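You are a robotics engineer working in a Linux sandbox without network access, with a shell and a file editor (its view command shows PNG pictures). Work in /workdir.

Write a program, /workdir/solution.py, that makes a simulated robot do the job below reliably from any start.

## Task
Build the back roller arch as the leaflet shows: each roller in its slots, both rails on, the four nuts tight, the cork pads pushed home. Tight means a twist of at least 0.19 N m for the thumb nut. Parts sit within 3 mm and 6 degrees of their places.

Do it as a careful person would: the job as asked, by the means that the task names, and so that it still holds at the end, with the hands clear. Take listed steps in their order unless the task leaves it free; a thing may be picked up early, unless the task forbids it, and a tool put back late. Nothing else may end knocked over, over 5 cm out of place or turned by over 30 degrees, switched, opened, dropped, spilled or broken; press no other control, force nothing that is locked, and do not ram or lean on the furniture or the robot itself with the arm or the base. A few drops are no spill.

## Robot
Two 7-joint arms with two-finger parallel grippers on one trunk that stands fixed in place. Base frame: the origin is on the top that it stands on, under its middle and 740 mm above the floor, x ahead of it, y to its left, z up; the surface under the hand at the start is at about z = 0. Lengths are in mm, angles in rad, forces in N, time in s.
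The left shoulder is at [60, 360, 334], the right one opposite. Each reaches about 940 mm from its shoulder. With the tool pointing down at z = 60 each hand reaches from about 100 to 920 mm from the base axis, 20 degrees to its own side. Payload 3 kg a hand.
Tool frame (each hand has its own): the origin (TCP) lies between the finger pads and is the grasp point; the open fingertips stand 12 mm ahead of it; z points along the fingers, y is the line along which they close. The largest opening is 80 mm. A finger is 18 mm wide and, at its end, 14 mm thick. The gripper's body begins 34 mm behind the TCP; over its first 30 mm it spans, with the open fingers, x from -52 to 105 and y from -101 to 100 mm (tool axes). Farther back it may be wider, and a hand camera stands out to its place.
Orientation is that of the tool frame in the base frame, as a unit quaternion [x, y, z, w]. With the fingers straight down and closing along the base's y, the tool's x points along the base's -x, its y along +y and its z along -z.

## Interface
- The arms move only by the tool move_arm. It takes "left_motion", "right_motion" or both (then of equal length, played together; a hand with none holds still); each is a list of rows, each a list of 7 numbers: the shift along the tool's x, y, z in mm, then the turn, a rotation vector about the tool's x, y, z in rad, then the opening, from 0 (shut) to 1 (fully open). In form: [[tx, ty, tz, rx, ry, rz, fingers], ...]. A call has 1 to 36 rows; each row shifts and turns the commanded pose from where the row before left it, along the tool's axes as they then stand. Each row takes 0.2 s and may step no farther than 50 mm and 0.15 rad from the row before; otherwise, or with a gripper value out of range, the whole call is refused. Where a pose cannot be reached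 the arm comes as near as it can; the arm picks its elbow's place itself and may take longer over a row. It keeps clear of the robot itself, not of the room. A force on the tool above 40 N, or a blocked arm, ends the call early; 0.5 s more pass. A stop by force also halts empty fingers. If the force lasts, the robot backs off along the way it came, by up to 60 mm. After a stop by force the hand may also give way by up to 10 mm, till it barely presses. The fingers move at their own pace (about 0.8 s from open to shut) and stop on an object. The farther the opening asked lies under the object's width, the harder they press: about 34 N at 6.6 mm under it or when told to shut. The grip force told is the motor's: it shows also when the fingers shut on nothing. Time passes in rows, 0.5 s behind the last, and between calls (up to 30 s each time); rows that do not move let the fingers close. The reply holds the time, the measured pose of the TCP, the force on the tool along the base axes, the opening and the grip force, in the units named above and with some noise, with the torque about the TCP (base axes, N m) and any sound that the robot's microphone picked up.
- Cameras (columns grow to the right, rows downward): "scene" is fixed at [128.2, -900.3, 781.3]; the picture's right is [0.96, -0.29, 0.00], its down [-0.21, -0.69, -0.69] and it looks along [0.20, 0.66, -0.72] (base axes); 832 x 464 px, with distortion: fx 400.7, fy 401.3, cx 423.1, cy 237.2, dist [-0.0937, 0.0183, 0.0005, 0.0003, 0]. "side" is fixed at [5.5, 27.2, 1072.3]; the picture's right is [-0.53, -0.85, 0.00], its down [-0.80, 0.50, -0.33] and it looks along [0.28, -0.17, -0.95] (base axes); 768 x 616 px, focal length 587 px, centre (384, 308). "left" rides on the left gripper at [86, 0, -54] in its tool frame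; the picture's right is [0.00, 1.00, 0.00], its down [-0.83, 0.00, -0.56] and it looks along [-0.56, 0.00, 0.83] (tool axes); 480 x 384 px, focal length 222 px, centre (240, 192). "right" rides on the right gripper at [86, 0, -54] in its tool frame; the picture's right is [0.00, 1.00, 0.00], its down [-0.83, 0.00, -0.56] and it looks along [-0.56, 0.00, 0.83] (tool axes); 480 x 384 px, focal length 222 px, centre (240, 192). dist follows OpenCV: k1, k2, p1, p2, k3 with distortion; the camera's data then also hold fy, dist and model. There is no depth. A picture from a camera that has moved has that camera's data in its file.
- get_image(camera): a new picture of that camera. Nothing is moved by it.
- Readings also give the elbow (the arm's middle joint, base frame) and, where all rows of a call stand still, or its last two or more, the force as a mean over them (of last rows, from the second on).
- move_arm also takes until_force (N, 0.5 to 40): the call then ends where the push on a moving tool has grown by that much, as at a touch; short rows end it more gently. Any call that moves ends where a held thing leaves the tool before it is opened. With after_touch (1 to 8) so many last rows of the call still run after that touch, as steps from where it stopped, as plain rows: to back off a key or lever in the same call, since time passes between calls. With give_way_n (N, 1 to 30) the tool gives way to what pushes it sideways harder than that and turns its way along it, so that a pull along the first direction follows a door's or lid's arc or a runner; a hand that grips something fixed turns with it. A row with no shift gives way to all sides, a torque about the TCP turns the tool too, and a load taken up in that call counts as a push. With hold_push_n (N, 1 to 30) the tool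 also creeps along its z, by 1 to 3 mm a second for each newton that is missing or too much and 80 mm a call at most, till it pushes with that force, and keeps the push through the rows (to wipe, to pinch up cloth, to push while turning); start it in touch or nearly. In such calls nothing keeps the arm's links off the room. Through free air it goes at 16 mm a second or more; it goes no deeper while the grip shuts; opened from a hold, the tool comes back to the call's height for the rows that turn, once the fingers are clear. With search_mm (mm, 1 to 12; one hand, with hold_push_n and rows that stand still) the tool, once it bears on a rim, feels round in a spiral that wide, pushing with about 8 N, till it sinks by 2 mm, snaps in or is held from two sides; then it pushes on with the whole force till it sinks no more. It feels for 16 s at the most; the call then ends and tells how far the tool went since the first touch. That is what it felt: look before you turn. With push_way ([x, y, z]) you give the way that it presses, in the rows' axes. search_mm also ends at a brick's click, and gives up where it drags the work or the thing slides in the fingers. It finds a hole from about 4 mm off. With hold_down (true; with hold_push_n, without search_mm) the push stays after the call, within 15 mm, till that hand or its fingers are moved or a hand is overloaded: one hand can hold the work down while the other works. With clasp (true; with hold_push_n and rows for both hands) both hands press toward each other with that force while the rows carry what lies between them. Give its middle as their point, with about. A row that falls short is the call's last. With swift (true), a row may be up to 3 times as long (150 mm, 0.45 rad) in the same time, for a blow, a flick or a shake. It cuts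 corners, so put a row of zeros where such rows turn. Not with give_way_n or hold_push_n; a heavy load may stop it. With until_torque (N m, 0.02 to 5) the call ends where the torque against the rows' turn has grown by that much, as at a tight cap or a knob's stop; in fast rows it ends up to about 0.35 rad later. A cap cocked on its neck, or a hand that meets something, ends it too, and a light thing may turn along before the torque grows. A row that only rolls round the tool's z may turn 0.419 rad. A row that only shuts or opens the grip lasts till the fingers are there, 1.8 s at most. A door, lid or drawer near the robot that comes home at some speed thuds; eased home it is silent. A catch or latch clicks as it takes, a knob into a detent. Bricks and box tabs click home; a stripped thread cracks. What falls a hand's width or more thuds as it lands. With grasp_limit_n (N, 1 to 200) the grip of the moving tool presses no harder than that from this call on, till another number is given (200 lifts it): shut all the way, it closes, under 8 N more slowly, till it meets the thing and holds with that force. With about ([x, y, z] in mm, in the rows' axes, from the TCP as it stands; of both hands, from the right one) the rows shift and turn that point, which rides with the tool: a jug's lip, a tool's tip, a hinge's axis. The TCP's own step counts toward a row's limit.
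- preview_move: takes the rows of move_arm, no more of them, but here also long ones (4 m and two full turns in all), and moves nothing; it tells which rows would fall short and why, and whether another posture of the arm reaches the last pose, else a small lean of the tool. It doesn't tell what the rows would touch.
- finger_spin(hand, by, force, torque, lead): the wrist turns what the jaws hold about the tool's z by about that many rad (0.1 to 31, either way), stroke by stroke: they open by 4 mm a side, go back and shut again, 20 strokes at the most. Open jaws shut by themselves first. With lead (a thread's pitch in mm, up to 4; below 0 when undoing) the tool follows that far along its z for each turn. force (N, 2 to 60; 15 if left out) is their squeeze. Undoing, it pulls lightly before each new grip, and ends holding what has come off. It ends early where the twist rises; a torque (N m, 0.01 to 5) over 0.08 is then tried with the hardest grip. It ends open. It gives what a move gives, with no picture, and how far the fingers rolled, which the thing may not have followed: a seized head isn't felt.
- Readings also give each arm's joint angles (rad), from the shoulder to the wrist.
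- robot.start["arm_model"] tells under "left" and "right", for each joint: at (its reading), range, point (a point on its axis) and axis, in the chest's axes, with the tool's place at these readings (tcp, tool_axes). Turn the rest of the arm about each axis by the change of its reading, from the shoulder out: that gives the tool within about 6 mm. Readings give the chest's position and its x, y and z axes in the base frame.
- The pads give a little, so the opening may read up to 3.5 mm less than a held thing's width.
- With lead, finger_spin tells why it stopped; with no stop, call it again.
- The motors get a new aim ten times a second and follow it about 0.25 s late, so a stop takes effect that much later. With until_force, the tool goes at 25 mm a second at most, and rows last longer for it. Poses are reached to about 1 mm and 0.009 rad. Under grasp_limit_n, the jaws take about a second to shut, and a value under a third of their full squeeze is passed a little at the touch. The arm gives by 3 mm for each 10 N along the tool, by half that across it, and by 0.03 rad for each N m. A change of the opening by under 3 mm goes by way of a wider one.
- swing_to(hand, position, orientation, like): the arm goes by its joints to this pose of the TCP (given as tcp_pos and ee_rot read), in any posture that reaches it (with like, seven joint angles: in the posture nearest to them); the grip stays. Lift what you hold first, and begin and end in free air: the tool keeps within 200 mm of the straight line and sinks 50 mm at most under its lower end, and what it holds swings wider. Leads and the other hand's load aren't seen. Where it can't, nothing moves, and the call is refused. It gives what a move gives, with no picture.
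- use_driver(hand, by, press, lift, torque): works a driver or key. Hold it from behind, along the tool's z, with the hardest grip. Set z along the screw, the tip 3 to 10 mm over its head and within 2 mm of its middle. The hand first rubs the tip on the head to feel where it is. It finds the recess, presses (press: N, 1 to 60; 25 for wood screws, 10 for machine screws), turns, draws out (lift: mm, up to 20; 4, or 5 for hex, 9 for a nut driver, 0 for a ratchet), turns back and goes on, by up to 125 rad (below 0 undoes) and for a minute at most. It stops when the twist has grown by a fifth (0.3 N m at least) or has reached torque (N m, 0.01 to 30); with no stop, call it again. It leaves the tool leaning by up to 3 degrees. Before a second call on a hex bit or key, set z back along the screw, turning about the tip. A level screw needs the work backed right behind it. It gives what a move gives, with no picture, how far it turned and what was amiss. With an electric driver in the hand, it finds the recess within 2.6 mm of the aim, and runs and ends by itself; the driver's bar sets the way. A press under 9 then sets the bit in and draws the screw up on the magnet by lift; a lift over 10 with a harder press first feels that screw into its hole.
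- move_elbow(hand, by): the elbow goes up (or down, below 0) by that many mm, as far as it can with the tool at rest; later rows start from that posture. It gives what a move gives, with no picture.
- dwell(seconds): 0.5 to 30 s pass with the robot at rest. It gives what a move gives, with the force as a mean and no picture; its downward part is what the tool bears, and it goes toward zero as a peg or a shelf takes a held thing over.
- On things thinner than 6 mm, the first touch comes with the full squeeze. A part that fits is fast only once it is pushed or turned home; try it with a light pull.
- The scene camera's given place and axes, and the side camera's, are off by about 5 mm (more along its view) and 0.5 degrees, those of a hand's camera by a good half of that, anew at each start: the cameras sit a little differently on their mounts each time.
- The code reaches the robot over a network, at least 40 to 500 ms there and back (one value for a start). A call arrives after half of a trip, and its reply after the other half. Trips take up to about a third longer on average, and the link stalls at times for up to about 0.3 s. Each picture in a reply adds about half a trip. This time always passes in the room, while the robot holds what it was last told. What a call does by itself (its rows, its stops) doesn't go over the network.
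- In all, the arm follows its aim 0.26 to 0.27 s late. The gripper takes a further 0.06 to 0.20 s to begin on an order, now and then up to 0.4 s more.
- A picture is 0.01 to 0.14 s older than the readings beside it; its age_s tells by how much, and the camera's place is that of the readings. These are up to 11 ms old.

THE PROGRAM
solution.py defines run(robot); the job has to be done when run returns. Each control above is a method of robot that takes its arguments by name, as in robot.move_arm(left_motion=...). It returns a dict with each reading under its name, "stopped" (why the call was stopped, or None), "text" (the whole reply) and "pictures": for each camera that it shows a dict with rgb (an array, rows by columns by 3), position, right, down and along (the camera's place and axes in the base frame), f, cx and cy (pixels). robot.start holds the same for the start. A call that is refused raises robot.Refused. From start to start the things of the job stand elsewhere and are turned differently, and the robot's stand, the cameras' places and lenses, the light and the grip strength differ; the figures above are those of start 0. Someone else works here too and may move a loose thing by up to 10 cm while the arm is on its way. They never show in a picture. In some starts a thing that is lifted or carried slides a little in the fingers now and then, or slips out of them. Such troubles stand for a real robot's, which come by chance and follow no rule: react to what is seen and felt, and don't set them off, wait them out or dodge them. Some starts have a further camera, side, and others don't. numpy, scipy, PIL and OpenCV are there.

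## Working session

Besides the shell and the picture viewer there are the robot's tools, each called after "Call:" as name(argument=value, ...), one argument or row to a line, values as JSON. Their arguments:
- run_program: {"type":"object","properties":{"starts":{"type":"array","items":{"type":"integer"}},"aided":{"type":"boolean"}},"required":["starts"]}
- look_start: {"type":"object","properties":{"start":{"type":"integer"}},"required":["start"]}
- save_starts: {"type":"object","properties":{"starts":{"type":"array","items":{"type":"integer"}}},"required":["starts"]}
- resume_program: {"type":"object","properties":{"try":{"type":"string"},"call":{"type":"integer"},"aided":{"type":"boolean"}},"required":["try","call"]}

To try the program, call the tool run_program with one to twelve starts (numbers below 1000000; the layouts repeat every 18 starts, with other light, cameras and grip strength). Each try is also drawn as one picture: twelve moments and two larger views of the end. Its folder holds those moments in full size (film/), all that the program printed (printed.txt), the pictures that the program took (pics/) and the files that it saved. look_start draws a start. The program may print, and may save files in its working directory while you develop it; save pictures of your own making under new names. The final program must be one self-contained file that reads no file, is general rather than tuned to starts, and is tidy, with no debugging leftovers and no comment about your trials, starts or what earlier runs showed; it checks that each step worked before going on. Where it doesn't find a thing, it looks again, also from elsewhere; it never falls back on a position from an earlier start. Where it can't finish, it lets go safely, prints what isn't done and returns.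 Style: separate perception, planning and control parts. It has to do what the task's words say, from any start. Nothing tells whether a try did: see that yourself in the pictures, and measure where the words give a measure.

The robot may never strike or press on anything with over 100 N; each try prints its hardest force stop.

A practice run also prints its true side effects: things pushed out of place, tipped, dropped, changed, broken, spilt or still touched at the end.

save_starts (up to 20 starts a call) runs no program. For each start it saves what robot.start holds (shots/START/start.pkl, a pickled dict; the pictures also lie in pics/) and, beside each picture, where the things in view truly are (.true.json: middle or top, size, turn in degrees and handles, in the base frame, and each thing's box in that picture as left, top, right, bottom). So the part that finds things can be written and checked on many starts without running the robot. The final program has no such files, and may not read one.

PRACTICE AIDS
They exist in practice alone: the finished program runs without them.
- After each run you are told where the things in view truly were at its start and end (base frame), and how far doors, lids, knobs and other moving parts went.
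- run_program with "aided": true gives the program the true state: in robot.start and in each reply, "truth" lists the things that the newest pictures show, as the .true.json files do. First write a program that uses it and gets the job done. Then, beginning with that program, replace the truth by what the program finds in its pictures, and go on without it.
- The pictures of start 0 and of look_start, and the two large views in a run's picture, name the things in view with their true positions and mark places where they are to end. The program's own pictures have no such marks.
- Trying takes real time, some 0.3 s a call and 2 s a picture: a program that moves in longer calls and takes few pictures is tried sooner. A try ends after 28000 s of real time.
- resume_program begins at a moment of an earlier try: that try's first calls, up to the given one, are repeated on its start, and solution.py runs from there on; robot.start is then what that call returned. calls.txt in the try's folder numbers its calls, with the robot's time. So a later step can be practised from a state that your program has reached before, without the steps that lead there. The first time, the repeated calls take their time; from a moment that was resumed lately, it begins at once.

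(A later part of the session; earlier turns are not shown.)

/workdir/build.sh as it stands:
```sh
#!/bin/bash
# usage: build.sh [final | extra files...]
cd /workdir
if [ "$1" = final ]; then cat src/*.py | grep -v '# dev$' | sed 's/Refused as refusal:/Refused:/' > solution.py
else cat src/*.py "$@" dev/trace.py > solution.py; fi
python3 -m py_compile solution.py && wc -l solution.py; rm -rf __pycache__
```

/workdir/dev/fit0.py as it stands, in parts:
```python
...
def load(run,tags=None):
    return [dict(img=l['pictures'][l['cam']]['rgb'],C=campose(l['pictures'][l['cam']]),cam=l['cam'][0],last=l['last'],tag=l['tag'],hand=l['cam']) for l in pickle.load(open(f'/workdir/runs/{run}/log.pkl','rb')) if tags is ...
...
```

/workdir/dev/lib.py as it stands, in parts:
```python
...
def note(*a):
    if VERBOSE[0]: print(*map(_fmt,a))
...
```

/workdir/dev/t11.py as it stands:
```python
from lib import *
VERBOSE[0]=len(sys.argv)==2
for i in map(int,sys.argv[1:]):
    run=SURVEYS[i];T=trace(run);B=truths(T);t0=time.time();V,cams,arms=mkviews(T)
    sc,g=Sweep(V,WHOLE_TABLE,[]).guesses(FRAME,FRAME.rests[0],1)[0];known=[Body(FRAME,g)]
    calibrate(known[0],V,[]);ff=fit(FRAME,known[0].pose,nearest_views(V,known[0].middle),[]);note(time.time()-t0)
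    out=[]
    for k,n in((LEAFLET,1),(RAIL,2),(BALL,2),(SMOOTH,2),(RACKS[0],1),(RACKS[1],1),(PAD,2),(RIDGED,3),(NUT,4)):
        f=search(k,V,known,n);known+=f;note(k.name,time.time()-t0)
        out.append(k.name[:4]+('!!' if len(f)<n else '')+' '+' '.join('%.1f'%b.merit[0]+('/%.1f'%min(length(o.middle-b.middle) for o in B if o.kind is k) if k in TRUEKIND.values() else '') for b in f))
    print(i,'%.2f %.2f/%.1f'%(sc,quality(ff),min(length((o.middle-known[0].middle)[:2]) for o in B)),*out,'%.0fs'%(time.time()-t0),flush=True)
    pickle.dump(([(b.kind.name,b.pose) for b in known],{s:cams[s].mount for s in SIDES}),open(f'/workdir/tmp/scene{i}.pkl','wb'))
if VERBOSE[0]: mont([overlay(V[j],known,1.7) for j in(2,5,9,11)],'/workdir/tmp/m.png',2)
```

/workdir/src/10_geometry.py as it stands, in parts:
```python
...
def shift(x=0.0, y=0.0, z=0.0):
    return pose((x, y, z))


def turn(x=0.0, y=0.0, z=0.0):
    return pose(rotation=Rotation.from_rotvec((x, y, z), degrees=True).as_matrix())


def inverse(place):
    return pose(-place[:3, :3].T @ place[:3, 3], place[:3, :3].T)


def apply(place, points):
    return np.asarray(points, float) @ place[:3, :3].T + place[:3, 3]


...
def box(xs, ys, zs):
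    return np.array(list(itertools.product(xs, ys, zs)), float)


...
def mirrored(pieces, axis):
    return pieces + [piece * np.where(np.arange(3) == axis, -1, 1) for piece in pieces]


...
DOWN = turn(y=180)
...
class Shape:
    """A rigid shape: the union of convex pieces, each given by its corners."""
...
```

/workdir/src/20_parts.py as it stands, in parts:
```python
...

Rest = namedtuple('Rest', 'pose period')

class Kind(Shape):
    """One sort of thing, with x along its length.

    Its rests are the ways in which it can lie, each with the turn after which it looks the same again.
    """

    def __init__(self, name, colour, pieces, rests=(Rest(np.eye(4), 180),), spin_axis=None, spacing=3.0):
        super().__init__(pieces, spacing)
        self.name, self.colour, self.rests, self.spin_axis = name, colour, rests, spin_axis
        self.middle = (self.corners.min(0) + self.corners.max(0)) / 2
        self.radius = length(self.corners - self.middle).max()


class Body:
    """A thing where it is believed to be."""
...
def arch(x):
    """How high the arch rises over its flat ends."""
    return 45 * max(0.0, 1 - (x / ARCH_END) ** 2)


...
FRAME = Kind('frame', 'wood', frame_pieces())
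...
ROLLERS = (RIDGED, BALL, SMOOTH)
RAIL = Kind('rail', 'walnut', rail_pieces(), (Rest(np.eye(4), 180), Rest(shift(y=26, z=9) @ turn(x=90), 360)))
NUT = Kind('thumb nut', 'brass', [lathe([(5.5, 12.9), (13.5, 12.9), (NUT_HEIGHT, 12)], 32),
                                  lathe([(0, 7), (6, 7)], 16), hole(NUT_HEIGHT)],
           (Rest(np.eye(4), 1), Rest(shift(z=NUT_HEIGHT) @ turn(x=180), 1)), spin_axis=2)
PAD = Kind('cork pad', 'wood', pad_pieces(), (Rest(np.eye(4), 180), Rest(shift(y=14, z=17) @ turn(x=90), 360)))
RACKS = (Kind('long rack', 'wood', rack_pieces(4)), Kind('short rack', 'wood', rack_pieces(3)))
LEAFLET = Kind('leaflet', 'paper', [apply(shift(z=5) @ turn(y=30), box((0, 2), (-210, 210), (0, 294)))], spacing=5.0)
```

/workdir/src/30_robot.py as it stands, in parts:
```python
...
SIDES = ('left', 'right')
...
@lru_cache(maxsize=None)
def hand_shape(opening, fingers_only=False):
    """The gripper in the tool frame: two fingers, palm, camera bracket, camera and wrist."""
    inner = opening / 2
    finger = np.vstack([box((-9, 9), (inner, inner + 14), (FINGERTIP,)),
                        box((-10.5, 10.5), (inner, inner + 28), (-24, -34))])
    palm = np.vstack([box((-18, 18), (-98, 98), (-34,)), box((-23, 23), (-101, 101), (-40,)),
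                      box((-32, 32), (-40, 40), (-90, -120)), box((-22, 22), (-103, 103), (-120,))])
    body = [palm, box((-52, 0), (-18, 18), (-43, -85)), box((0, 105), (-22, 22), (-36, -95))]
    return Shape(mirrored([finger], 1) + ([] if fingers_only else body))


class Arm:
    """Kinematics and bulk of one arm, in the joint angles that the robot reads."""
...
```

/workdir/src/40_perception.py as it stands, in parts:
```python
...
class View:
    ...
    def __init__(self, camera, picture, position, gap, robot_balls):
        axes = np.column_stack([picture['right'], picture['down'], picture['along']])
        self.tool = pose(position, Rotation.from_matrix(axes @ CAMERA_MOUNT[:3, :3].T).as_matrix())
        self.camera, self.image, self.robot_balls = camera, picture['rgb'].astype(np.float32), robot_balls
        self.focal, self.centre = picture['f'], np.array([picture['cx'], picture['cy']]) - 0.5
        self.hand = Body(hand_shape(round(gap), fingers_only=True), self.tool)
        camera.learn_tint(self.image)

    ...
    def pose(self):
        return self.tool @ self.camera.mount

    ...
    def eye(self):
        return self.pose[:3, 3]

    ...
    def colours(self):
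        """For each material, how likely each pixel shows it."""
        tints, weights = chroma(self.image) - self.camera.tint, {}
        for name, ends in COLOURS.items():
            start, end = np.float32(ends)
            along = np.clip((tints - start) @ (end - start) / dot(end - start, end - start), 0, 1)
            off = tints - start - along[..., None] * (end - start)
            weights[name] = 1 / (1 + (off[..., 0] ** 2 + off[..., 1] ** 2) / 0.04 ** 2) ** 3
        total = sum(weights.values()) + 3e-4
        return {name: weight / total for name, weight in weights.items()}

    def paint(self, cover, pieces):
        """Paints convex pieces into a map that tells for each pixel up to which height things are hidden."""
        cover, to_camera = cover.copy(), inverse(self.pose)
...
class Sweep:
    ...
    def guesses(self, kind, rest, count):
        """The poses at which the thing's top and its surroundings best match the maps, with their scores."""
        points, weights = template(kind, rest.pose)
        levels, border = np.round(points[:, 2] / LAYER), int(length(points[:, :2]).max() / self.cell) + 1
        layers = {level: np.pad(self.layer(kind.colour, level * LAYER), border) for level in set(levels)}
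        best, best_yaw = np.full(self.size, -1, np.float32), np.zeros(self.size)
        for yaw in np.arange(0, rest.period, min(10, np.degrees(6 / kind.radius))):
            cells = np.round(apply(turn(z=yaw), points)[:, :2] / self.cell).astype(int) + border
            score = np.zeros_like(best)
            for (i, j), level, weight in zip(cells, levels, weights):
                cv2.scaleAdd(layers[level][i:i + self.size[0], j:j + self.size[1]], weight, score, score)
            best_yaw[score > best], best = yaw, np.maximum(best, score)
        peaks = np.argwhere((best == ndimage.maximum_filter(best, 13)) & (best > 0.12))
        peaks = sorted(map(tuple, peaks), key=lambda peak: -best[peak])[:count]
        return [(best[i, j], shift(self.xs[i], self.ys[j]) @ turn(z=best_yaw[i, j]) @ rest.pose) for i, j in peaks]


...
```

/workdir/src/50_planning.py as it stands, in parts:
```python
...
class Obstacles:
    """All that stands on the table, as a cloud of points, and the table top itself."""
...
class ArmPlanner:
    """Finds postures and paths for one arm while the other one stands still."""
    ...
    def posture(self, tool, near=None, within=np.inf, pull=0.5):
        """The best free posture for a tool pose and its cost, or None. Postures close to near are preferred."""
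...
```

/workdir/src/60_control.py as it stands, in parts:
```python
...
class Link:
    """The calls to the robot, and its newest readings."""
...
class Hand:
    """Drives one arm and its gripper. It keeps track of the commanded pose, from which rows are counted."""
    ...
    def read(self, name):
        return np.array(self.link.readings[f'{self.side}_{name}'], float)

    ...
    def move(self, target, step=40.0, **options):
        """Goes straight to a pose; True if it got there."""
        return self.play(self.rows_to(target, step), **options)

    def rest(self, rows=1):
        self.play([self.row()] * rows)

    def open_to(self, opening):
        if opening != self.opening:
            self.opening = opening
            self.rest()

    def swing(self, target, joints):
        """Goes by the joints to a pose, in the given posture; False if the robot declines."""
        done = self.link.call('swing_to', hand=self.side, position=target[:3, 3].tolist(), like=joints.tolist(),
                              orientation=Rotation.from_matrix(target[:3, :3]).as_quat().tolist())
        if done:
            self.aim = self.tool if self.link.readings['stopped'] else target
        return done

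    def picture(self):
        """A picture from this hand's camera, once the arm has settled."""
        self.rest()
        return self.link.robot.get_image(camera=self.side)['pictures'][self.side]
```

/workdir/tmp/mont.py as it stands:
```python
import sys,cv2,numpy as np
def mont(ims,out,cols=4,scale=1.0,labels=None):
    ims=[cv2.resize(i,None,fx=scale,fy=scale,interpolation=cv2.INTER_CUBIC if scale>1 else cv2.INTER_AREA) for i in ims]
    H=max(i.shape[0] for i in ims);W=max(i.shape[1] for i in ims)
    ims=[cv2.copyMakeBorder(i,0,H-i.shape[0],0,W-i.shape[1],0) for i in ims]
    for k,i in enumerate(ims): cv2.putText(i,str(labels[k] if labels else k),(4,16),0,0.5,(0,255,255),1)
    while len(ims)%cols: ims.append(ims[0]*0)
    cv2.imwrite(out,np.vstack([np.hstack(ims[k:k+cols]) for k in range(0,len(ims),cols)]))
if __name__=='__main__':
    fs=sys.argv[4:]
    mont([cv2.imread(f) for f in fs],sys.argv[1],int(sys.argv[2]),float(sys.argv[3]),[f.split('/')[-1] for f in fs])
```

View /workdir/tmp/m.png

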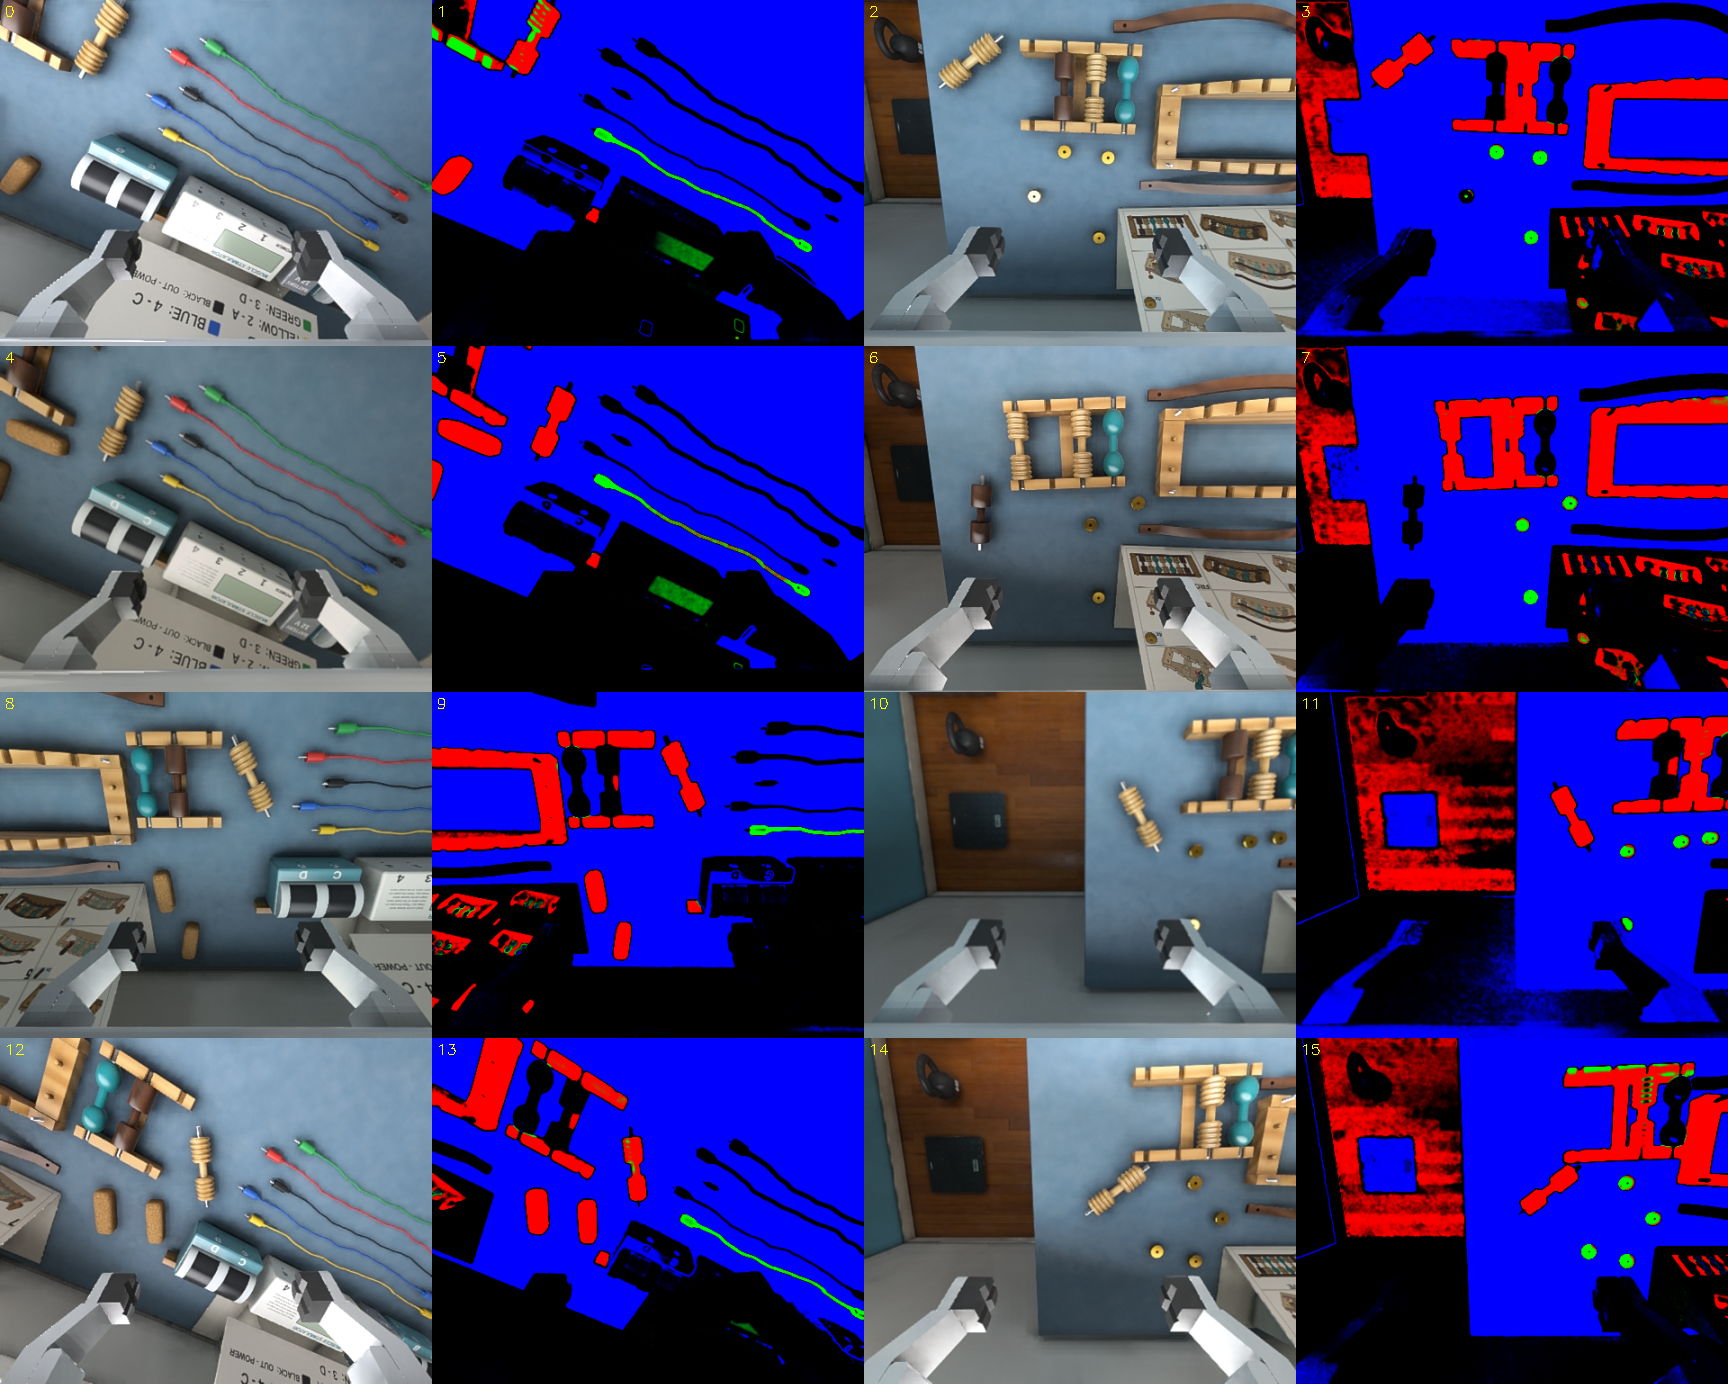

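```bash
cd /workdir && python3 - <<'E'
p='src/40_perception.py';s=open(p).read()
s=s.replace("""        total = sum(weights.values()) + 3e-4
        return {name: weight / total for name, weight in weights.items()}
""","""        total = sum(weights.values()) + 3e-4
        shares = {name: weight / total for name, weight in weights.items()}
        glare = np.clip((self.image[..., 0] - 205) / 30, 0, 1) * (1 - shares['table'] - shares['wood'])
        return {**shares, 'brass': np.maximum(shares['brass'], glare)}
""")
s=s.replace("hand_shape(round(gap), fingers_only=True)","hand_shape(round(gap), with_camera=False)")
s=s.replace("for yaw in np.arange(0, rest.period, min(10, np.degrees(6 / kind.radius))):","for yaw in np.arange(-rest.span / 2, rest.span / 2, min(10, np.degrees(6 / kind.radius))):")
open(p,'w').write(s)
p='src/30_robot.py';s=open(p).read()
s=s.replace("def hand_shape(opening, fingers_only=False):","def hand_shape(opening, with_camera=True):")
s=s.replace("""    body = [palm, box((-52, 0), (-18, 18), (-43, -85)), box((0, 105), (-22, 22), (-36, -95))]
    return Shape(mirrored([finger], 1) + ([] if fingers_only else body))""","""    camera = [box((-52, 0), (-18, 18), (-43, -85)), box((0, 105), (-22, 22), (-36, -95))]
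    return Shape(mirrored([finger], 1) + [palm] + (camera if with_camera else []))""")
open(p,'w').write(s)
p='src/20_parts.py';s=open(p).read()
s=s.replace("'pose period'","'pose span'").replace("each with the turn after which it looks the same again","each with the span of headings that need to be told apart")
s=s.replace("(0, 294)))], spacing=5.0)","(0, 294)))],\n               (Rest(np.eye(4), 120),), spacing=5.0)")
open(p,'w').write(s)
E
cd dev; (python3 t11.py 0 1 2 3 4 5 6 7 8 > /tmp/a.txt 2>&1 &  python3 t11.py 9 10 11 12 13 14 15 16 17 > /tmp/b.txt 2>&1; wait); cat /tmp/a.txt /tmp/b.txt | sed -E 's/ rail.* thum/ thum/'
cat > t12.py <<'E'
from lib import *
K={k.name:k for k in (FRAME,*ROLLERS,RAIL,NUT,PAD,*RACKS,LEAFLET)}
for i in range(18):
    B=[Body(K[n],p) for n,p in pickle.load(open(f'/workdir/tmp/scene{i}.pkl','rb'))[0]]
    f,l=B[:2];out=[]
    for r in sorted(B[2:4],key=lambda b:b.pose[0,3]):
        q=apply(inverse(f.pose),r.pose[:3,3]);w=apply(inverse(l.pose),r.pose[:3,3])
        out.append('| x %.0f y %.0f yaw %.0f face %.0f along %.0f'%(*r.pose[:2,3],np.degrees(np.arctan(-r.pose[0,0]/r.pose[1,0])),abs(q[1])-75,abs(q[0]))+(' leaf %.0f along %.0f'%(-w[0],w[1]) if w[0]>-150 else ''))
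    print(i,'frame %.0f %.0f leaf %.0f %.0f %.1f'%(*f.pose[:2,3],*l.pose[:2,3],np.degrees(l.pose[1,0])),*out)
E
python3 t12.py; grep -il leaflet ../runs/00[2-8]*/printed.txt; tail -n 5 ../runs/00[678]*/printed.txt | cut -c1-200
```

```text
0 0.50 0.68/0.2 leaf 1.6 thum 1.6/0.8 1.6/0.6 1.5/0.8 1.5/0.6 10s
1 0.60 0.63/0.6 leaf 1.2 thum 1.6/1.0 1.6/1.1 1.5/0.8 1.4/0.7 10s
2 0.64 0.64/0.2 leaf 1.5 thum 1.5/1.1 1.5/0.6 1.4/0.9 1.4/0.9 9s
3 0.54 0.64/0.9 leaf 1.7 thum 1.5/0.7 1.5/0.6 1.4/0.7 1.4/0.8 9s
4 0.64 0.70/0.3 leaf 1.5 thum 1.6/0.6 1.5/0.6 1.4/0.7 1.3/0.5 9s
5 0.72 0.66/0.5 leaf 1.7 thum 1.6/0.6 1.6/0.7 1.5/1.0 1.3/0.7 10s
6 0.62 0.57/0.4 leaf 1.7 thum 1.5/0.7 1.4/0.6 1.4/0.7 1.3/0.9 10s
7 0.66 0.63/0.4 leaf 1.6 thum 1.5/0.6 1.4/0.5 1.4/0.5 1.4/0.6 9s
8 0.65 0.67/0.9 leaf 1.7 thum 1.5/1.4 1.5/0.8 1.5/1.2 1.4/0.7 10s
9 0.67 0.64/0.8 leaf 1.5 thum 1.5/0.6 1.5/1.1 1.5/0.7 1.5/0.6 10s
10 0.60 0.61/0.3 leaf 1.4 thum 1.7/0.6 1.6/0.6 1.5/0.6 1.3/0.7 9s
11 0.67 0.67/0.3 leaf 1.6 thum 1.6/0.7 1.6/0.6 1.5/0.5 1.4/0.7 10s
12 0.63 0.64/0.3 leaf 1.7 thum 1.5/0.6 1.4/1.1 1.4/0.5 1.2/0.6 10s
13 0.65 0.60/0.3 leaf 1.4 thum 1.4/0.8 1.4/0.9 1.4/0.6 1.3/0.8 9s
14 0.67 0.59/0.6 leaf 1.6 thum 1.4/0.6 1.4/0.8 1.4/0.9 1.2/0.6 10s
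15 0.68 0.64/0.5 leaf 1.7 thum 1.6/0.7 1.5/0.7 1.5/0.6 1.4/0.6 10s
16 0.59 0.66/0.5 leaf 1.7 thum 1.6/0.6 1.5/0.8 1.5/0.6 1.4/0.7 10s
17 0.67 0.50/0.6 leaf 1.7 thum 1.5/0.9 1.4/1.3 1.4/0.9 1.3/1.4 10s
0 frame 348 -170 leaf 511 -147 2.7 | x 133 y -98 yaw -1 face 138 along 78 | x 465 y -180 yaw 0 face 42 along 13 leaf 47 along -31
1 frame 350 -179 leaf 523 -181 0.1 | x 119 y -40 yaw -14 face 163 along 126 | x 479 y -167 yaw -3 face 53 along 19 leaf 44 along 14
2 frame 326 21 leaf 523 20 -0.0 | x 218 y 20 yaw 0 face 33 along 3 | x 463 y 30 yaw -6 face 62 along 13 leaf 60 along 10
3 frame 325 -183 leaf 521 -146 1.3 | x 198 y -177 yaw 4 face 53 along 8 | x 471 y -205 yaw -3 face 70 along 25 leaf 51 along -58
4 frame 351 -95 leaf 518 -65 0.3 | x 213 y -67 yaw 4 face 64 along 18 | x 481 y -66 yaw -1 face 52 along 38 leaf 38 along -1
5 frame 355 -179 leaf 521 -162 -1.4 | x 221 y -157 yaw -0 face 60 along 20 | x 489 y -176 yaw -1 face 59 along 4 leaf 32 along -14
6 frame 326 -287 leaf 506 -269 0.9 | x 195 y -275 yaw 8 face 55 along 13 | x 432 y -314 yaw -1 face 31 along 29 leaf 74 along -44
7 frame 350 -174 leaf 499 -152 2.9 | x 213 y -173 yaw 0 face 62 along 4 | x 465 y -180 yaw 0 face 40 along 9 leaf 35 along -26
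8 frame 349 -179 leaf 500 -203 2.8 | x 230 y -191 yaw 2 face 44 along 8 | x 465 y -180 yaw 0 face 41 along 4 leaf 34 along 25
9 frame 364 -159 leaf 521 -198 1.3 | x 184 y -245 yaw 0 face 105 along 86 | x 473 y -180 yaw 1 face 34 along 20 leaf 47 along 19
10 frame 328 -157 leaf 513 -195 -2.3 | x 220 y -180 yaw 1 face 33 along 23 | x 473 y -182 yaw -0 face 70 along 26 leaf 41 along 11
11 frame 356 -357 leaf 499 -375 -1.3 | x 188 y -342 yaw 5 face 93 along 15 | x 458 y -430 yaw -0 face 26 along 73 leaf 40 along -56
12 frame 357 -171 leaf 523 -170 1.1 | x 238 y -169 yaw 3 face 44 along 4 | x 484 y -188 yaw 1 face 52 along 19 leaf 39 along -17
13 frame 325 -108 leaf 498 -128 1.0 | x 147 y -31 yaw -6 face 104 along 75 | x 450 y -153 yaw -1 face 51 along 44 leaf 48 along -25
14 frame 309 -180 leaf 522 -197 1.0 | x 139 y -137 yaw 5 face 84 along 75 | x 451 y -146 yaw 2 face 70 along 7 leaf 71 along 53
15 frame 348 -285 leaf 506 -287 2.2 | x 191 y -301 yaw -8 face 83 along 13 | x 462 y -295 yaw 2 face 39 along 12 leaf 44 along -6
16 frame 331 -184 leaf 522 -150 -1.2 | x 213 y -181 yaw -2 face 43 along 8 | x 454 y -200 yaw 2 face 47 along 21 leaf 67 along -51
17 frame 337 -179 leaf 518 -152 -1.8 | x 203 y -209 yaw 0 face 61 along 19 | x 476 y -180 yaw 0 face 64 along 13 leaf 41 along -29
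==> ../runs/006_start0/printed.txt <==

==> ../runs/007_start0/printed.txt <==

==> ../runs/008_start0/printed.txt <==
```

```bash
cd /workdir && cat > dev/exp1.py <<'E'

def run(robot):
    link = Link(robot); hands = {s: Hand(link, s) for s in SIDES}
    arms = {s: Arm(robot.start['arm_model'][s], robot.start['chest position']) for s in SIDES}
    obs = Obstacles([]); other = dict(left='right', right='left')
    def planner(s): return ArmPlanner(arms[s], hands[s].joints, obs, arms[other[s]], hands[other[s]].joints)
    def go(s, tool): hands[s].swing(tool, planner(s).posture(tool)[0])
    for h in hands.values():
        t = h.tool; t[0, 3] = min(t[0, 3], 400); t[2, 3] = 350; h.move(t)
    go('left', shift(300, 400, 350) @ DOWN)
    h = hands['right']
    def truth(*names):
        r = robot.get_image(camera='scene')
        note([(t['name'][:5], t['centre'], t['yaw'], t['tilt']) for t in r['truth'] if t['name'] in names])
    def st(what): note(what, h.tool, h.read('force'), h.read('wrist_torque'), h.gap, link.readings['stopped'])
    h.open_to(0)
    Y = turn(z=-90) @ DOWN
    go('right', shift(500, -150, 250) @ Y); go('right', shift(500, -150, 80) @ Y)
    h.move(shift(570, -150, 80) @ Y, step=2, until_force=3); st('leaflet'); h.picture(); truth('leaflet')
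    h.move(shift(3) @ h.aim, step=1); st('leaflet+3')
    h.move(shift(490, -150, 80) @ Y); h.move(shift(490, -150, 200) @ Y)
    rail = shift(133.5, -98, 0) @ turn(z=89)
    h.open_to(32)
    for off, pitch in ((-50, 0), (-90, 0), (-120, 0)):
        g = rail @ shift(off, 0, arch(off) + 4) @ turn(z=180) @ DOWN
        go('right', shift(z=150) @ g); go('right', shift(z=40) @ g); h.move(g, step=5, until_force=5); st('down')
        h.open_to(0); h.rest(2); st('shut'); h.move(shift(z=30) @ g, step=10); h.rest(10); st('up'); truth('curved rail')
        h.move(g, step=5); h.open_to(32); h.move(shift(z=60) @ g); truth('curved rail')
    h.open_to(0)
    for end in (-1,):
        g = rail @ shift(165 * end, -20, 13.5) @ turn(z=-90) @ DOWN
        go('right', shift(z=150) @ g)
    frame = shift(348, -170, 0) @ turn(z=92)
    h.open_to(32)
    g = frame @ shift(0, 66, 66) @ turn(z=180) @ DOWN
    go('right', shift(z=150) @ g); go('right', shift(z=40) @ g); h.move(g, step=5, until_force=5); h.open_to(0); h.rest(2); st('frame shut')
    h.move(shift(-10) @ g, step=2); st('frame -10'); truth('arch frame')
    h.move(shift(-10, 0, 5) @ g, step=2); h.rest(3); st('frame up'); truth('arch frame')
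    h.move(shift(-10, 70, 0) @ g, step=4); st('frame y'); h.open_to(32); h.move(shift(-10, 70, 100) @ g); truth('arch frame')
E
./build.sh dev/exp1.py
```

```text
1115 solution.py
```

Call:
run_program(
  starts=[0],
  aided=true,
)

```text
start 0: the program crashed; ended at 20 s after 14 calls; force stops 2, the hardest at 40 N; side effects: none; picture: runs/012_start0/film.png
truly, at the start (base frame, mm): arch frame middle [348.0, -170.0, 37.0], turned -88.0 degrees; smooth roller middle [275.0, 159.0, 24.0], turned -90.0 degrees; ridged roller middle [275.0, 215.0, 24.0], turned -90.0 degrees; ball roller middle [275.0, -463.0, 24.0], turned -94.0 degrees; ridged roller middle [272.0, -518.0, 24.0], turned -94.0 degrees; ball roller middle [275.0, 103.0, 24.0], turned -90.0 degrees; ridged roller middle [265.0, -630.0, 24.0], turned -94.0 degrees; smooth roller middle [228.0, -224.0, 18.0], turned 175.0 degrees; curved rail middle [134.0, -98.0, 26.0], turned -91.0 degrees; cork pad middle [347.0, 288.0, 14.0], turned 86.0 degrees; curved rail middle [465.0, -180.0, 26.0], turned -90.0 degrees; cork pad middle [449.0, 217.0, 14.0], turned 26.0 degrees; thumb nut middle [421.0, -448.0, 8.0], turned 95.0 degrees; thumb nut middle [433.0, -521.0, 8.0], turned 73.0 degrees; thumb nut middle [598.0, -417.0, 8.0], turned -152.0 degrees; thumb nut middle [487.0, -432.0, 8.0], turned -139.0 degrees
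truly, at the end (base frame, mm): arch frame middle [348.0, -170.0, 37.0], turned -88.0 degrees; smooth roller middle [275.0, 159.0, 24.0], turned -90.0 degrees; ridged roller middle [275.0, 215.0, 24.0], turned -90.0 degrees; ball roller middle [275.0, -463.0, 24.0], turned -94.0 degrees; ridged roller middle [272.0, -518.0, 24.0], turned -94.0 degrees; ball roller middle [275.0, 103.0, 24.0], turned -90.0 degrees; ridged roller middle [265.0, -630.0, 24.0], turned -94.0 degrees; smooth roller middle [228.0, -224.0, 18.0], turned 175.0 degrees; curved rail middle [134.0, -98.0, 26.0], turned -91.0 degrees; cork pad middle [347.0, 288.0, 14.0], turned 86.0 degrees; curved rail middle [465.0, -180.0, 26.0], turned -90.0 degrees; cork pad middle [449.0, 217.0, 14.0], turned 26.0 degrees; thumb nut middle [421.0, -448.0, 8.0], turned 95.0 degrees; thumb nut middle [433.0, -521.0, 8.0], turned 73.0 degrees; thumb nut middle [598.0, -417.0, 8.0], turned -152.0 degrees; thumb nut middle [487.0, -432.0, 8.0], turned -139.0 degrees
Traceback (most recent call last):
  File "solution.py", line 1112, in run
    try: _run(_Traced(robot))
         ~~~~^^^^^^^^^^^^^^^^
  File "solution.py", line 1061, in run
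    go('right', shift(z=150) @ g); go('right', shift(z=40) @ g); h.move(g, step=5, until_force=5); st('down')
    ~~^^^^^^^^^^^^^^^^^^^^^^^^^^^
  File "solution.py", line 1042, in go
    def go(s, tool): hands[s].swing(tool, planner(s).posture(tool)[0])
                                          ~~~~~~~~~~~~~~~~~~~~~~~~^^^
TypeError: 'NoneType' object is not subscriptable
```

```bash
cd /workdir && cat runs/012*/log.txt | cut -c1-260
```

```text
14 #7 leaflet <500.6 -129.4 126.6|-90.6 6.5 -2.6> [-0.6  0.   0.2] [0.01 0.02 0.02] 0.00 stopped in row 3 (right hand): the force on the tool changed by as much as was asked; the commanded pose now lies on the row's line, as far along as the tool got
15 #10 []
17 #11 leaflet+3 <503.2 -130.1 126.5|-90.6 6.5 -2.3> [-1.4  0.1  1.5] [-0.03 -0.21  0.  ] 0.00 None
20 #14 Traceback (most recent call last):
  File "solution.py", line 1112, in run
    try: _run(_Traced(robot))
         ~~~~^^^^^^^^^^^^^^^^
  File "solution.py", line 1061, in run
    go('right', shift(z=150) @ g); go('right', shift(z=40) @ g); h.move(g, step=5, until_force=5); st('down')
    ~~^^^^^^^^^^^^^^^^^^^^^^^^^^^
  File "solution.py", line 1042, in go
    def go(s, tool): hands[s].swing(tool, planner(s).posture(tool)[0])
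                                          ~~~~~~~~~~~~~~~~~~~~~~~~^^^
TypeError: 'NoneType' object is not subscriptable

20 #14 real 7.10 cpu 0.08
```

```bash
cd /workdir && cat runs/012*/moves.txt | cut -c1-260; ls runs/012*/film runs/012*/pics; python3 tmp/mont.py tmp/m.png 2 1 $(ls runs/012*/film/* | sed -n '6,8p') runs/012*/pics/*right.png
```

```text
2 #1 move_ l 5 <396.7 -81.9 350.0|0.1 -0.2 -0.1> F [0.4, -0.1, 0.7] M [0.02, 0.01, -0.01] gap 80.0 0.5s
3 #2 move_ r 2 <400.1 -537.7 350.7|0.0 -0.2 0.0> F [-0.2, -0.3, -0.9] M [0.0, -0.05, -0.03] gap 80.0 0.3s
5 #3 swing l 0 <300.2 400.2 350.0|0.0 0.0 0.0> F [-0.1, 0.4, 0.0] M [-0.01, 0.02, 0.02] gap 80.0 0.7s
6 #4 move_ r 1 <400.3 -538.0 350.0|0.0 0.0 0.0> F [-1.2, 0.8, 0.0] M [0.03, 0.03, 0.01] gap 0.0 0.7s
10 #5 swing r 0 <499.9 -149.9 250.0|-90.2 0.1 0.2> F [0.0, 0.9, 0.4] M [-0.01, 0.01, 0.0] gap 0.0 0.9s
13 #6 swing r 0 <500.1 -129.2 126.8|-90.6 6.5 -2.8> F [0.4, -1.1, -0.2] M [0.02, 0.01, 0.02] gap 0.1 1.0s stopped (right hand): the force on the tool passed its limit at 40 N (the readings are from after the stop); the commanded pose is
14 #7 move_ r 36 <500.6 -129.4 126.6|-90.6 6.5 -2.6> F [-0.6, 0.0, 0.2] M [0.01, 0.02, 0.02] gap 0.0 0.4s stopped in row 3 (right hand): the force on the tool changed by as much as was asked; the commanded pose now lies on the row's lin
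15 #8 move_ r 1 <500.7 -129.4 126.7|-90.6 6.5 -2.6> F [0.4, -0.1, 0.4] M [0.01, -0.02, -0.03] gap 0.0 0.2s
17 #11 move_ r 4 <503.2 -130.1 126.5|-90.6 6.5 -2.3> F [-1.4, 0.1, 1.5] M [-0.03, -0.21, 0.0] gap 0.0 0.4s
18 #12 move_ r 2 <502.3 -132.7 121.2|-90.4 5.2 -1.3> F [-0.5, 0.8, 0.0] M [-0.02, 0.02, 0.0] gap 0.0 0.3s stopped in row 2 (right hand): the force on the tool passed its limit at 40 N (the readings are from after the stop); the commande
19 #13 move_ r 3 <489.4 -149.5 200.4|-90.2 0.2 0.1> F [0.0, 0.1, 0.0] M [-0.04, 0.02, 0.02] gap 0.0 0.3s
20 #14 move_ r 1 <489.5 -149.4 200.2|-90.2 0.2 0.1> F [-0.2, 0.4, 0.4] M [0.0, -0.01, 0.01] gap 32.0 0.3s
runs/012_start0/film:
00_0s.png
01_0s.png
02_5s.png
03_5s.png
04_5s.png
05_10s.png
06_10s.png
07_15s.png
08_15s.png
09_15s.png
10_20s.png
11_20s.png

runs/012_start0/pics:
000_left.json
000_left.png
000_right.json
000_right.png
000_scene.json
000_scene.png
000_side.json
000_side.png
011_right.json
011_right.png
012_scene.json
012_scene.png
```

View /workdir/tmp/m.png

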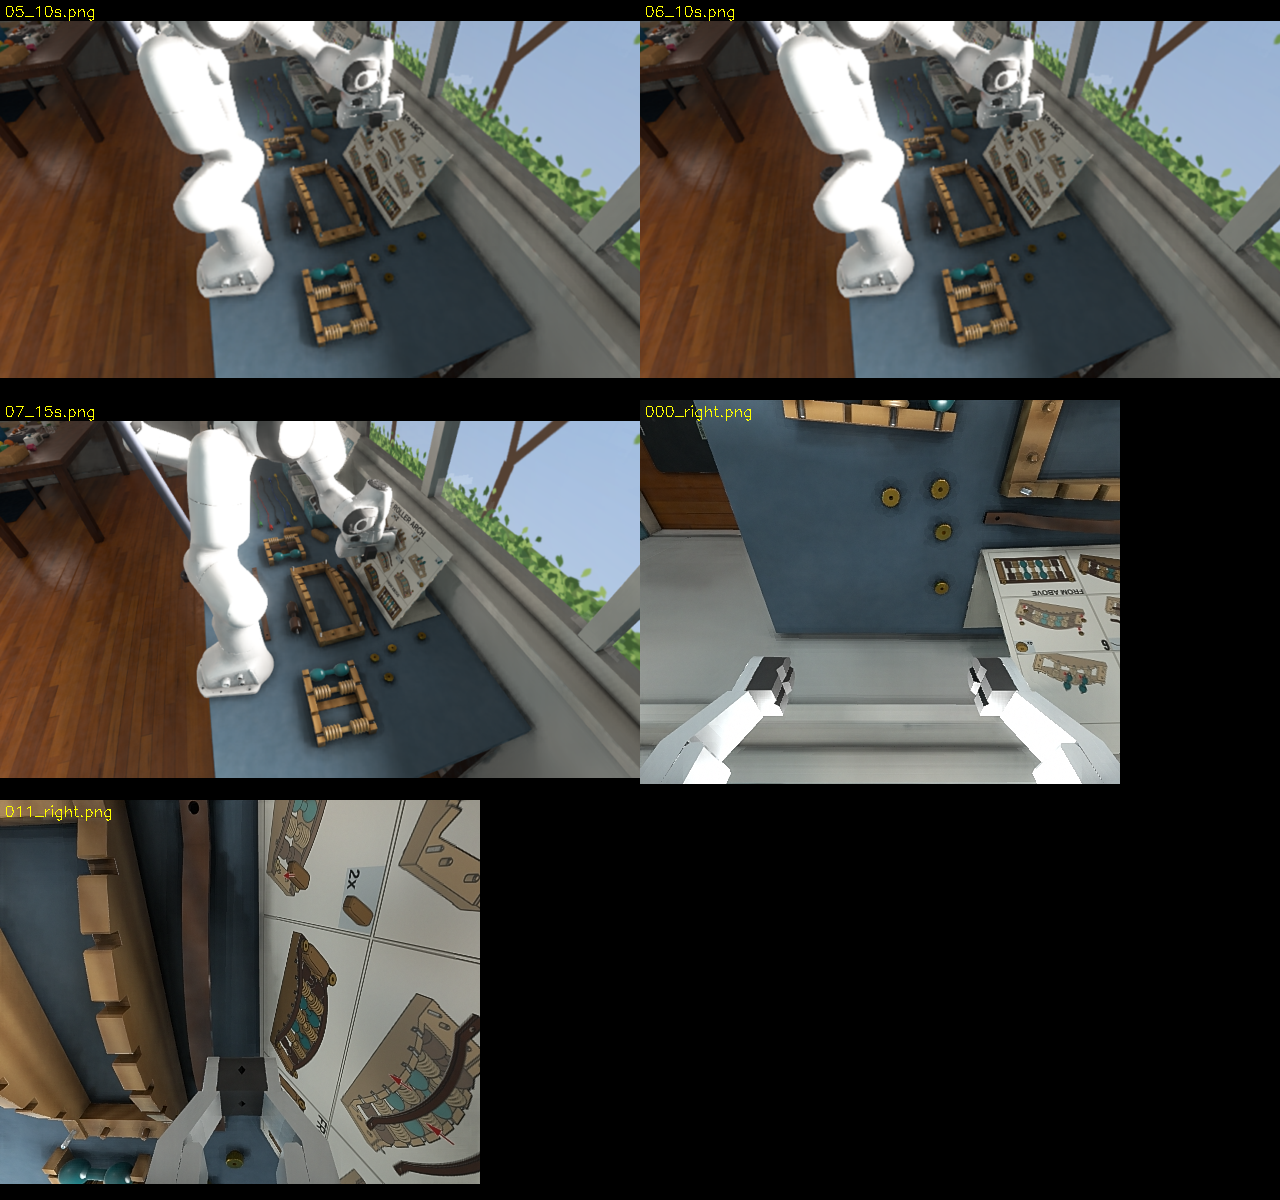

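```bash
cd /workdir && python3 - <<'E'
s=open('dev/exp1.py').read()
s=s[:s.index("    h.open_to(0)\n")]+'''    h.open_to(0)
    rail = shift(464.6, -180, 0) @ turn(z=90)
    def along(x, z): return rail @ shift(x, 0, z) @ turn(z=-90) @ DOWN
    z = arch(70) + 7 + 12.3
    go('right', along(-100, 200)); go('right', along(-100, z + 40)); h.move(along(-100, z), step=5, until_force=4); st('down')
    for x in (-60, -10, 36):
        h.move(along(x, z), step=5, until_force=6); st('pushed'); truth('curved rail')
    h.move(along(30, 150)); h.picture()
    r = [t for t in robot.get_image(camera='right')['truth'] if t['name'] == 'curved rail' and t['centre'][0] > 400][0]
    rail = shift(*r['centre'][:2], 0) @ turn(z=r['yaw'] % 180)
    h.open_to(30)
    for off, roll in ((22, -16), (60, -18)):
        g = rail @ shift(off, 0, arch(off) + 3.5) @ turn(x=roll) @ shift(z=6.5) @ turn(z=180) @ DOWN
        go('right', shift(z=120) @ g); go('right', g @ shift(z=-40)); h.move(g, step=5, until_force=5); st('down')
        h.open_to(0); h.rest(2); st('shut'); h.move(shift(z=100) @ g, step=20); h.rest(10); st('up'); h.picture(); truth('curved rail')
        up = shift(*(g[:3, 3] + (-30, 0, 100))) @ turn(z=-90) @ DOWN
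        go('right', up); h.picture(); truth('curved rail')
        go('right', shift(-100, -200, 0) @ up); go('right', up); h.picture(); st('back'); truth('curved rail')
        go('right', shift(z=50) @ g); h.move(g, step=5, until_force=4); h.open_to(30); h.move(g @ shift(z=-60)); truth('curved rail')
        r = [t for t in robot.get_image(camera='right')['truth'] if t['name'] == 'curved rail' and t['centre'][0] > 400][0]
        rail = shift(*r['centre'][:2], 0) @ turn(z=r['yaw'] % 180)
'''
open('dev/exp1.py','w').write(s)
E
./build.sh dev/exp1.py
```

```text
1112 solution.py
```

Call:
run_program(
  starts=[0],
  aided=true,
)

```text
start 0: the program ran to its end; ended at 91 s after 68 calls; force stops 0; side effects: none; picture: runs/013_start0/film.png
truly, at the start (base frame, mm): arch frame middle [348.0, -170.0, 37.0], turned -88.0 degrees; smooth roller middle [275.0, 159.0, 24.0], turned -90.0 degrees; ridged roller middle [275.0, 215.0, 24.0], turned -90.0 degrees; ball roller middle [275.0, -463.0, 24.0], turned -94.0 degrees; ridged roller middle [272.0, -518.0, 24.0], turned -94.0 degrees; ball roller middle [275.0, 103.0, 24.0], turned -90.0 degrees; ridged roller middle [265.0, -630.0, 24.0], turned -94.0 degrees; smooth roller middle [228.0, -224.0, 18.0], turned 175.0 degrees; curved rail middle [134.0, -98.0, 26.0], turned -91.0 degrees; cork pad middle [347.0, 288.0, 14.0], turned 86.0 degrees; curved rail middle [465.0, -180.0, 26.0], turned -90.0 degrees; cork pad middle [449.0, 217.0, 14.0], turned 26.0 degrees; thumb nut middle [421.0, -448.0, 8.0], turned 95.0 degrees; thumb nut middle [433.0, -521.0, 8.0], turned 73.0 degrees; thumb nut middle [598.0, -417.0, 8.0], turned -152.0 degrees; thumb nut middle [487.0, -432.0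, 8.0], turned -139.0 degrees
truly, at the end (base frame, mm): arch frame middle [345.0, -169.0, 37.0], turned -88.0 degrees; smooth roller middle [275.0, 159.0, 24.0], turned -90.0 degrees; ridged roller middle [275.0, 215.0, 24.0], turned -90.0 degrees; ball roller middle [275.0, -463.0, 24.0], turned -94.0 degrees; ridged roller middle [272.0, -518.0, 24.0], turned -94.0 degrees; ball roller middle [275.0, 103.0, 24.0], turned -90.0 degrees; ridged roller middle [265.0, -630.0, 24.0], turned -94.0 degrees; smooth roller middle [228.0, -224.0, 18.0], turned 175.0 degrees; curved rail middle [134.0, -98.0, 26.0], turned -91.0 degrees; cork pad middle [347.0, 288.0, 14.0], turned 86.0 degrees; curved rail middle [455.0, -83.0, 9.0], turned -88.0 degrees; cork pad middle [449.0, 217.0, 14.0], turned 26.0 degrees; thumb nut middle [421.0, -448.0, 8.0], turned 95.0 degrees; thumb nut middle [433.0, -521.0, 8.0], turned 73.0 degrees; thumb nut middle [598.0, -417.0, 8.0], turned -152.0 degrees; thumb nut middle [487.0, -432.0, 8.0], turned -139.0 degrees
```

```bash
cd /workdir && cat runs/013*/log.txt | sed 's/\[curve \[134.00[^]]*\][^]]*\]//' | cut -c1-200; python3 tmp/mont.py tmp/m.png 3 1 $(ls runs/013*/pics/*right.png | sed -n '2p;4,6p;8p;10p')
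```

```text
12 #7 down <464.6 -279.8 54.1|0.2 -0.1 -0.1> [0.4 0.5 0.5] [-0.02 -0.01 -0.02] 0.00 None
14 #8 pushed <464.2 -249.2 54.3|0.2 -0.1 -0.1> [ 0.3 -0.6 -0.8] [-0.01  0.01  0.02] 0.00 stopped in row 9 (right hand): the force on the tool changed by as much as was asked; the commanded pose now li
14 #9 [ [curve [465.00 -166.00 26.00] -90.00 0]]
18 #10 pushed <466.1 -191.8 55.6|-0.3 -0.1 0.0> [-0.8 -1.4  3.1] [ 0.03  0.   -0.01] 0.00 stopped in row 12 (right hand): the force on the tool changed by as much as was asked; the commanded pose now 
18 #11 [ [curve [468.00 -112.00 26.00] -90.00 0]]
20 #12 pushed <465.1 -165.6 54.4|0.1 0.3 0.2> [-0.6  0.2  2.4] [0.   0.   0.01] 0.00 stopped in row 7 (right hand): the force on the tool changed by as much as was asked; the commanded pose now lies o
20 #13 [ [curve [466.00 -83.00 26.00] -90.00 0]]
34 #21 down <464.0 -61.0 52.7|-90.2 0.0 15.9> [ 0.6 -0.1  0.1] [ 0.   -0.04  0.03] 30.00 None
36 #23 shut <464.1 -61.0 53.0|-90.1 0.0 15.9> [ 0.   0.2 -0.1] [-0.01  0.01  0.04] 18.20 None
41 #25 up <463.8 -60.0 154.0|-90.2 0.0 15.9> [-0.1  0.  -0.1] [ 0.03 -0.03  0.01] 18.20 None
41 #28 [ [curve [465.00 -82.00 127.00] -91.00 0]]
45 #32 [ [curve [437.00 -81.00 127.00] -89.00 8]]
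45 #33 REFUSED swing_to it found no way there; nothing moved
47 #36 back <434.4 -61.3 153.9|-90.2 -0.0 -0.2> [-0.3 -0.4 -0.4] [0.03 0.03 0.02] 17.40 None
47 #37 [ [curve [437.00 -81.00 127.00] -89.00 8]]
54 #42 [ [curve [455.00 -83.00 9.00] -88.00 90]]
60 #46 down <450.3 -22.3 47.4|-88.1 -0.1 17.7> [ 0.3  0.7 -0.2] [ 0.    0.01 -0.02] 30.30 None
62 #48 shut <450.3 -22.3 47.5|-88.1 -0.1 17.7> [ 0.4  0.3 -0.8] [-0.04 -0.01 -0.05] 0.00 None
66 #50 up <451.0 -23.1 148.5|-88.2 -0.1 17.7> [ 0.8 -0.4  0.5] [-0.01 -0.02 -0.04] 0.00 None
67 #53 [ [curve [455.00 -83.00 9.00] -88.00 90]]
70 #57 [ [curve [455.00 -83.00 9.00] -88.00 90]]
81 #61 back <421.0 -23.1 147.5|-89.8 -0.1 -0.1> [ 0.4 -1.1  1. ] [-0.04 -0.01 -0.03] 0.00 None
81 #62 [ [curve [455.00 -83.00 9.00] -88.00 90]]
91 #67 [ [curve [455.00 -83.00 9.00] -88.00 90]]
91 #68 real 41.61 cpu 0.54
```

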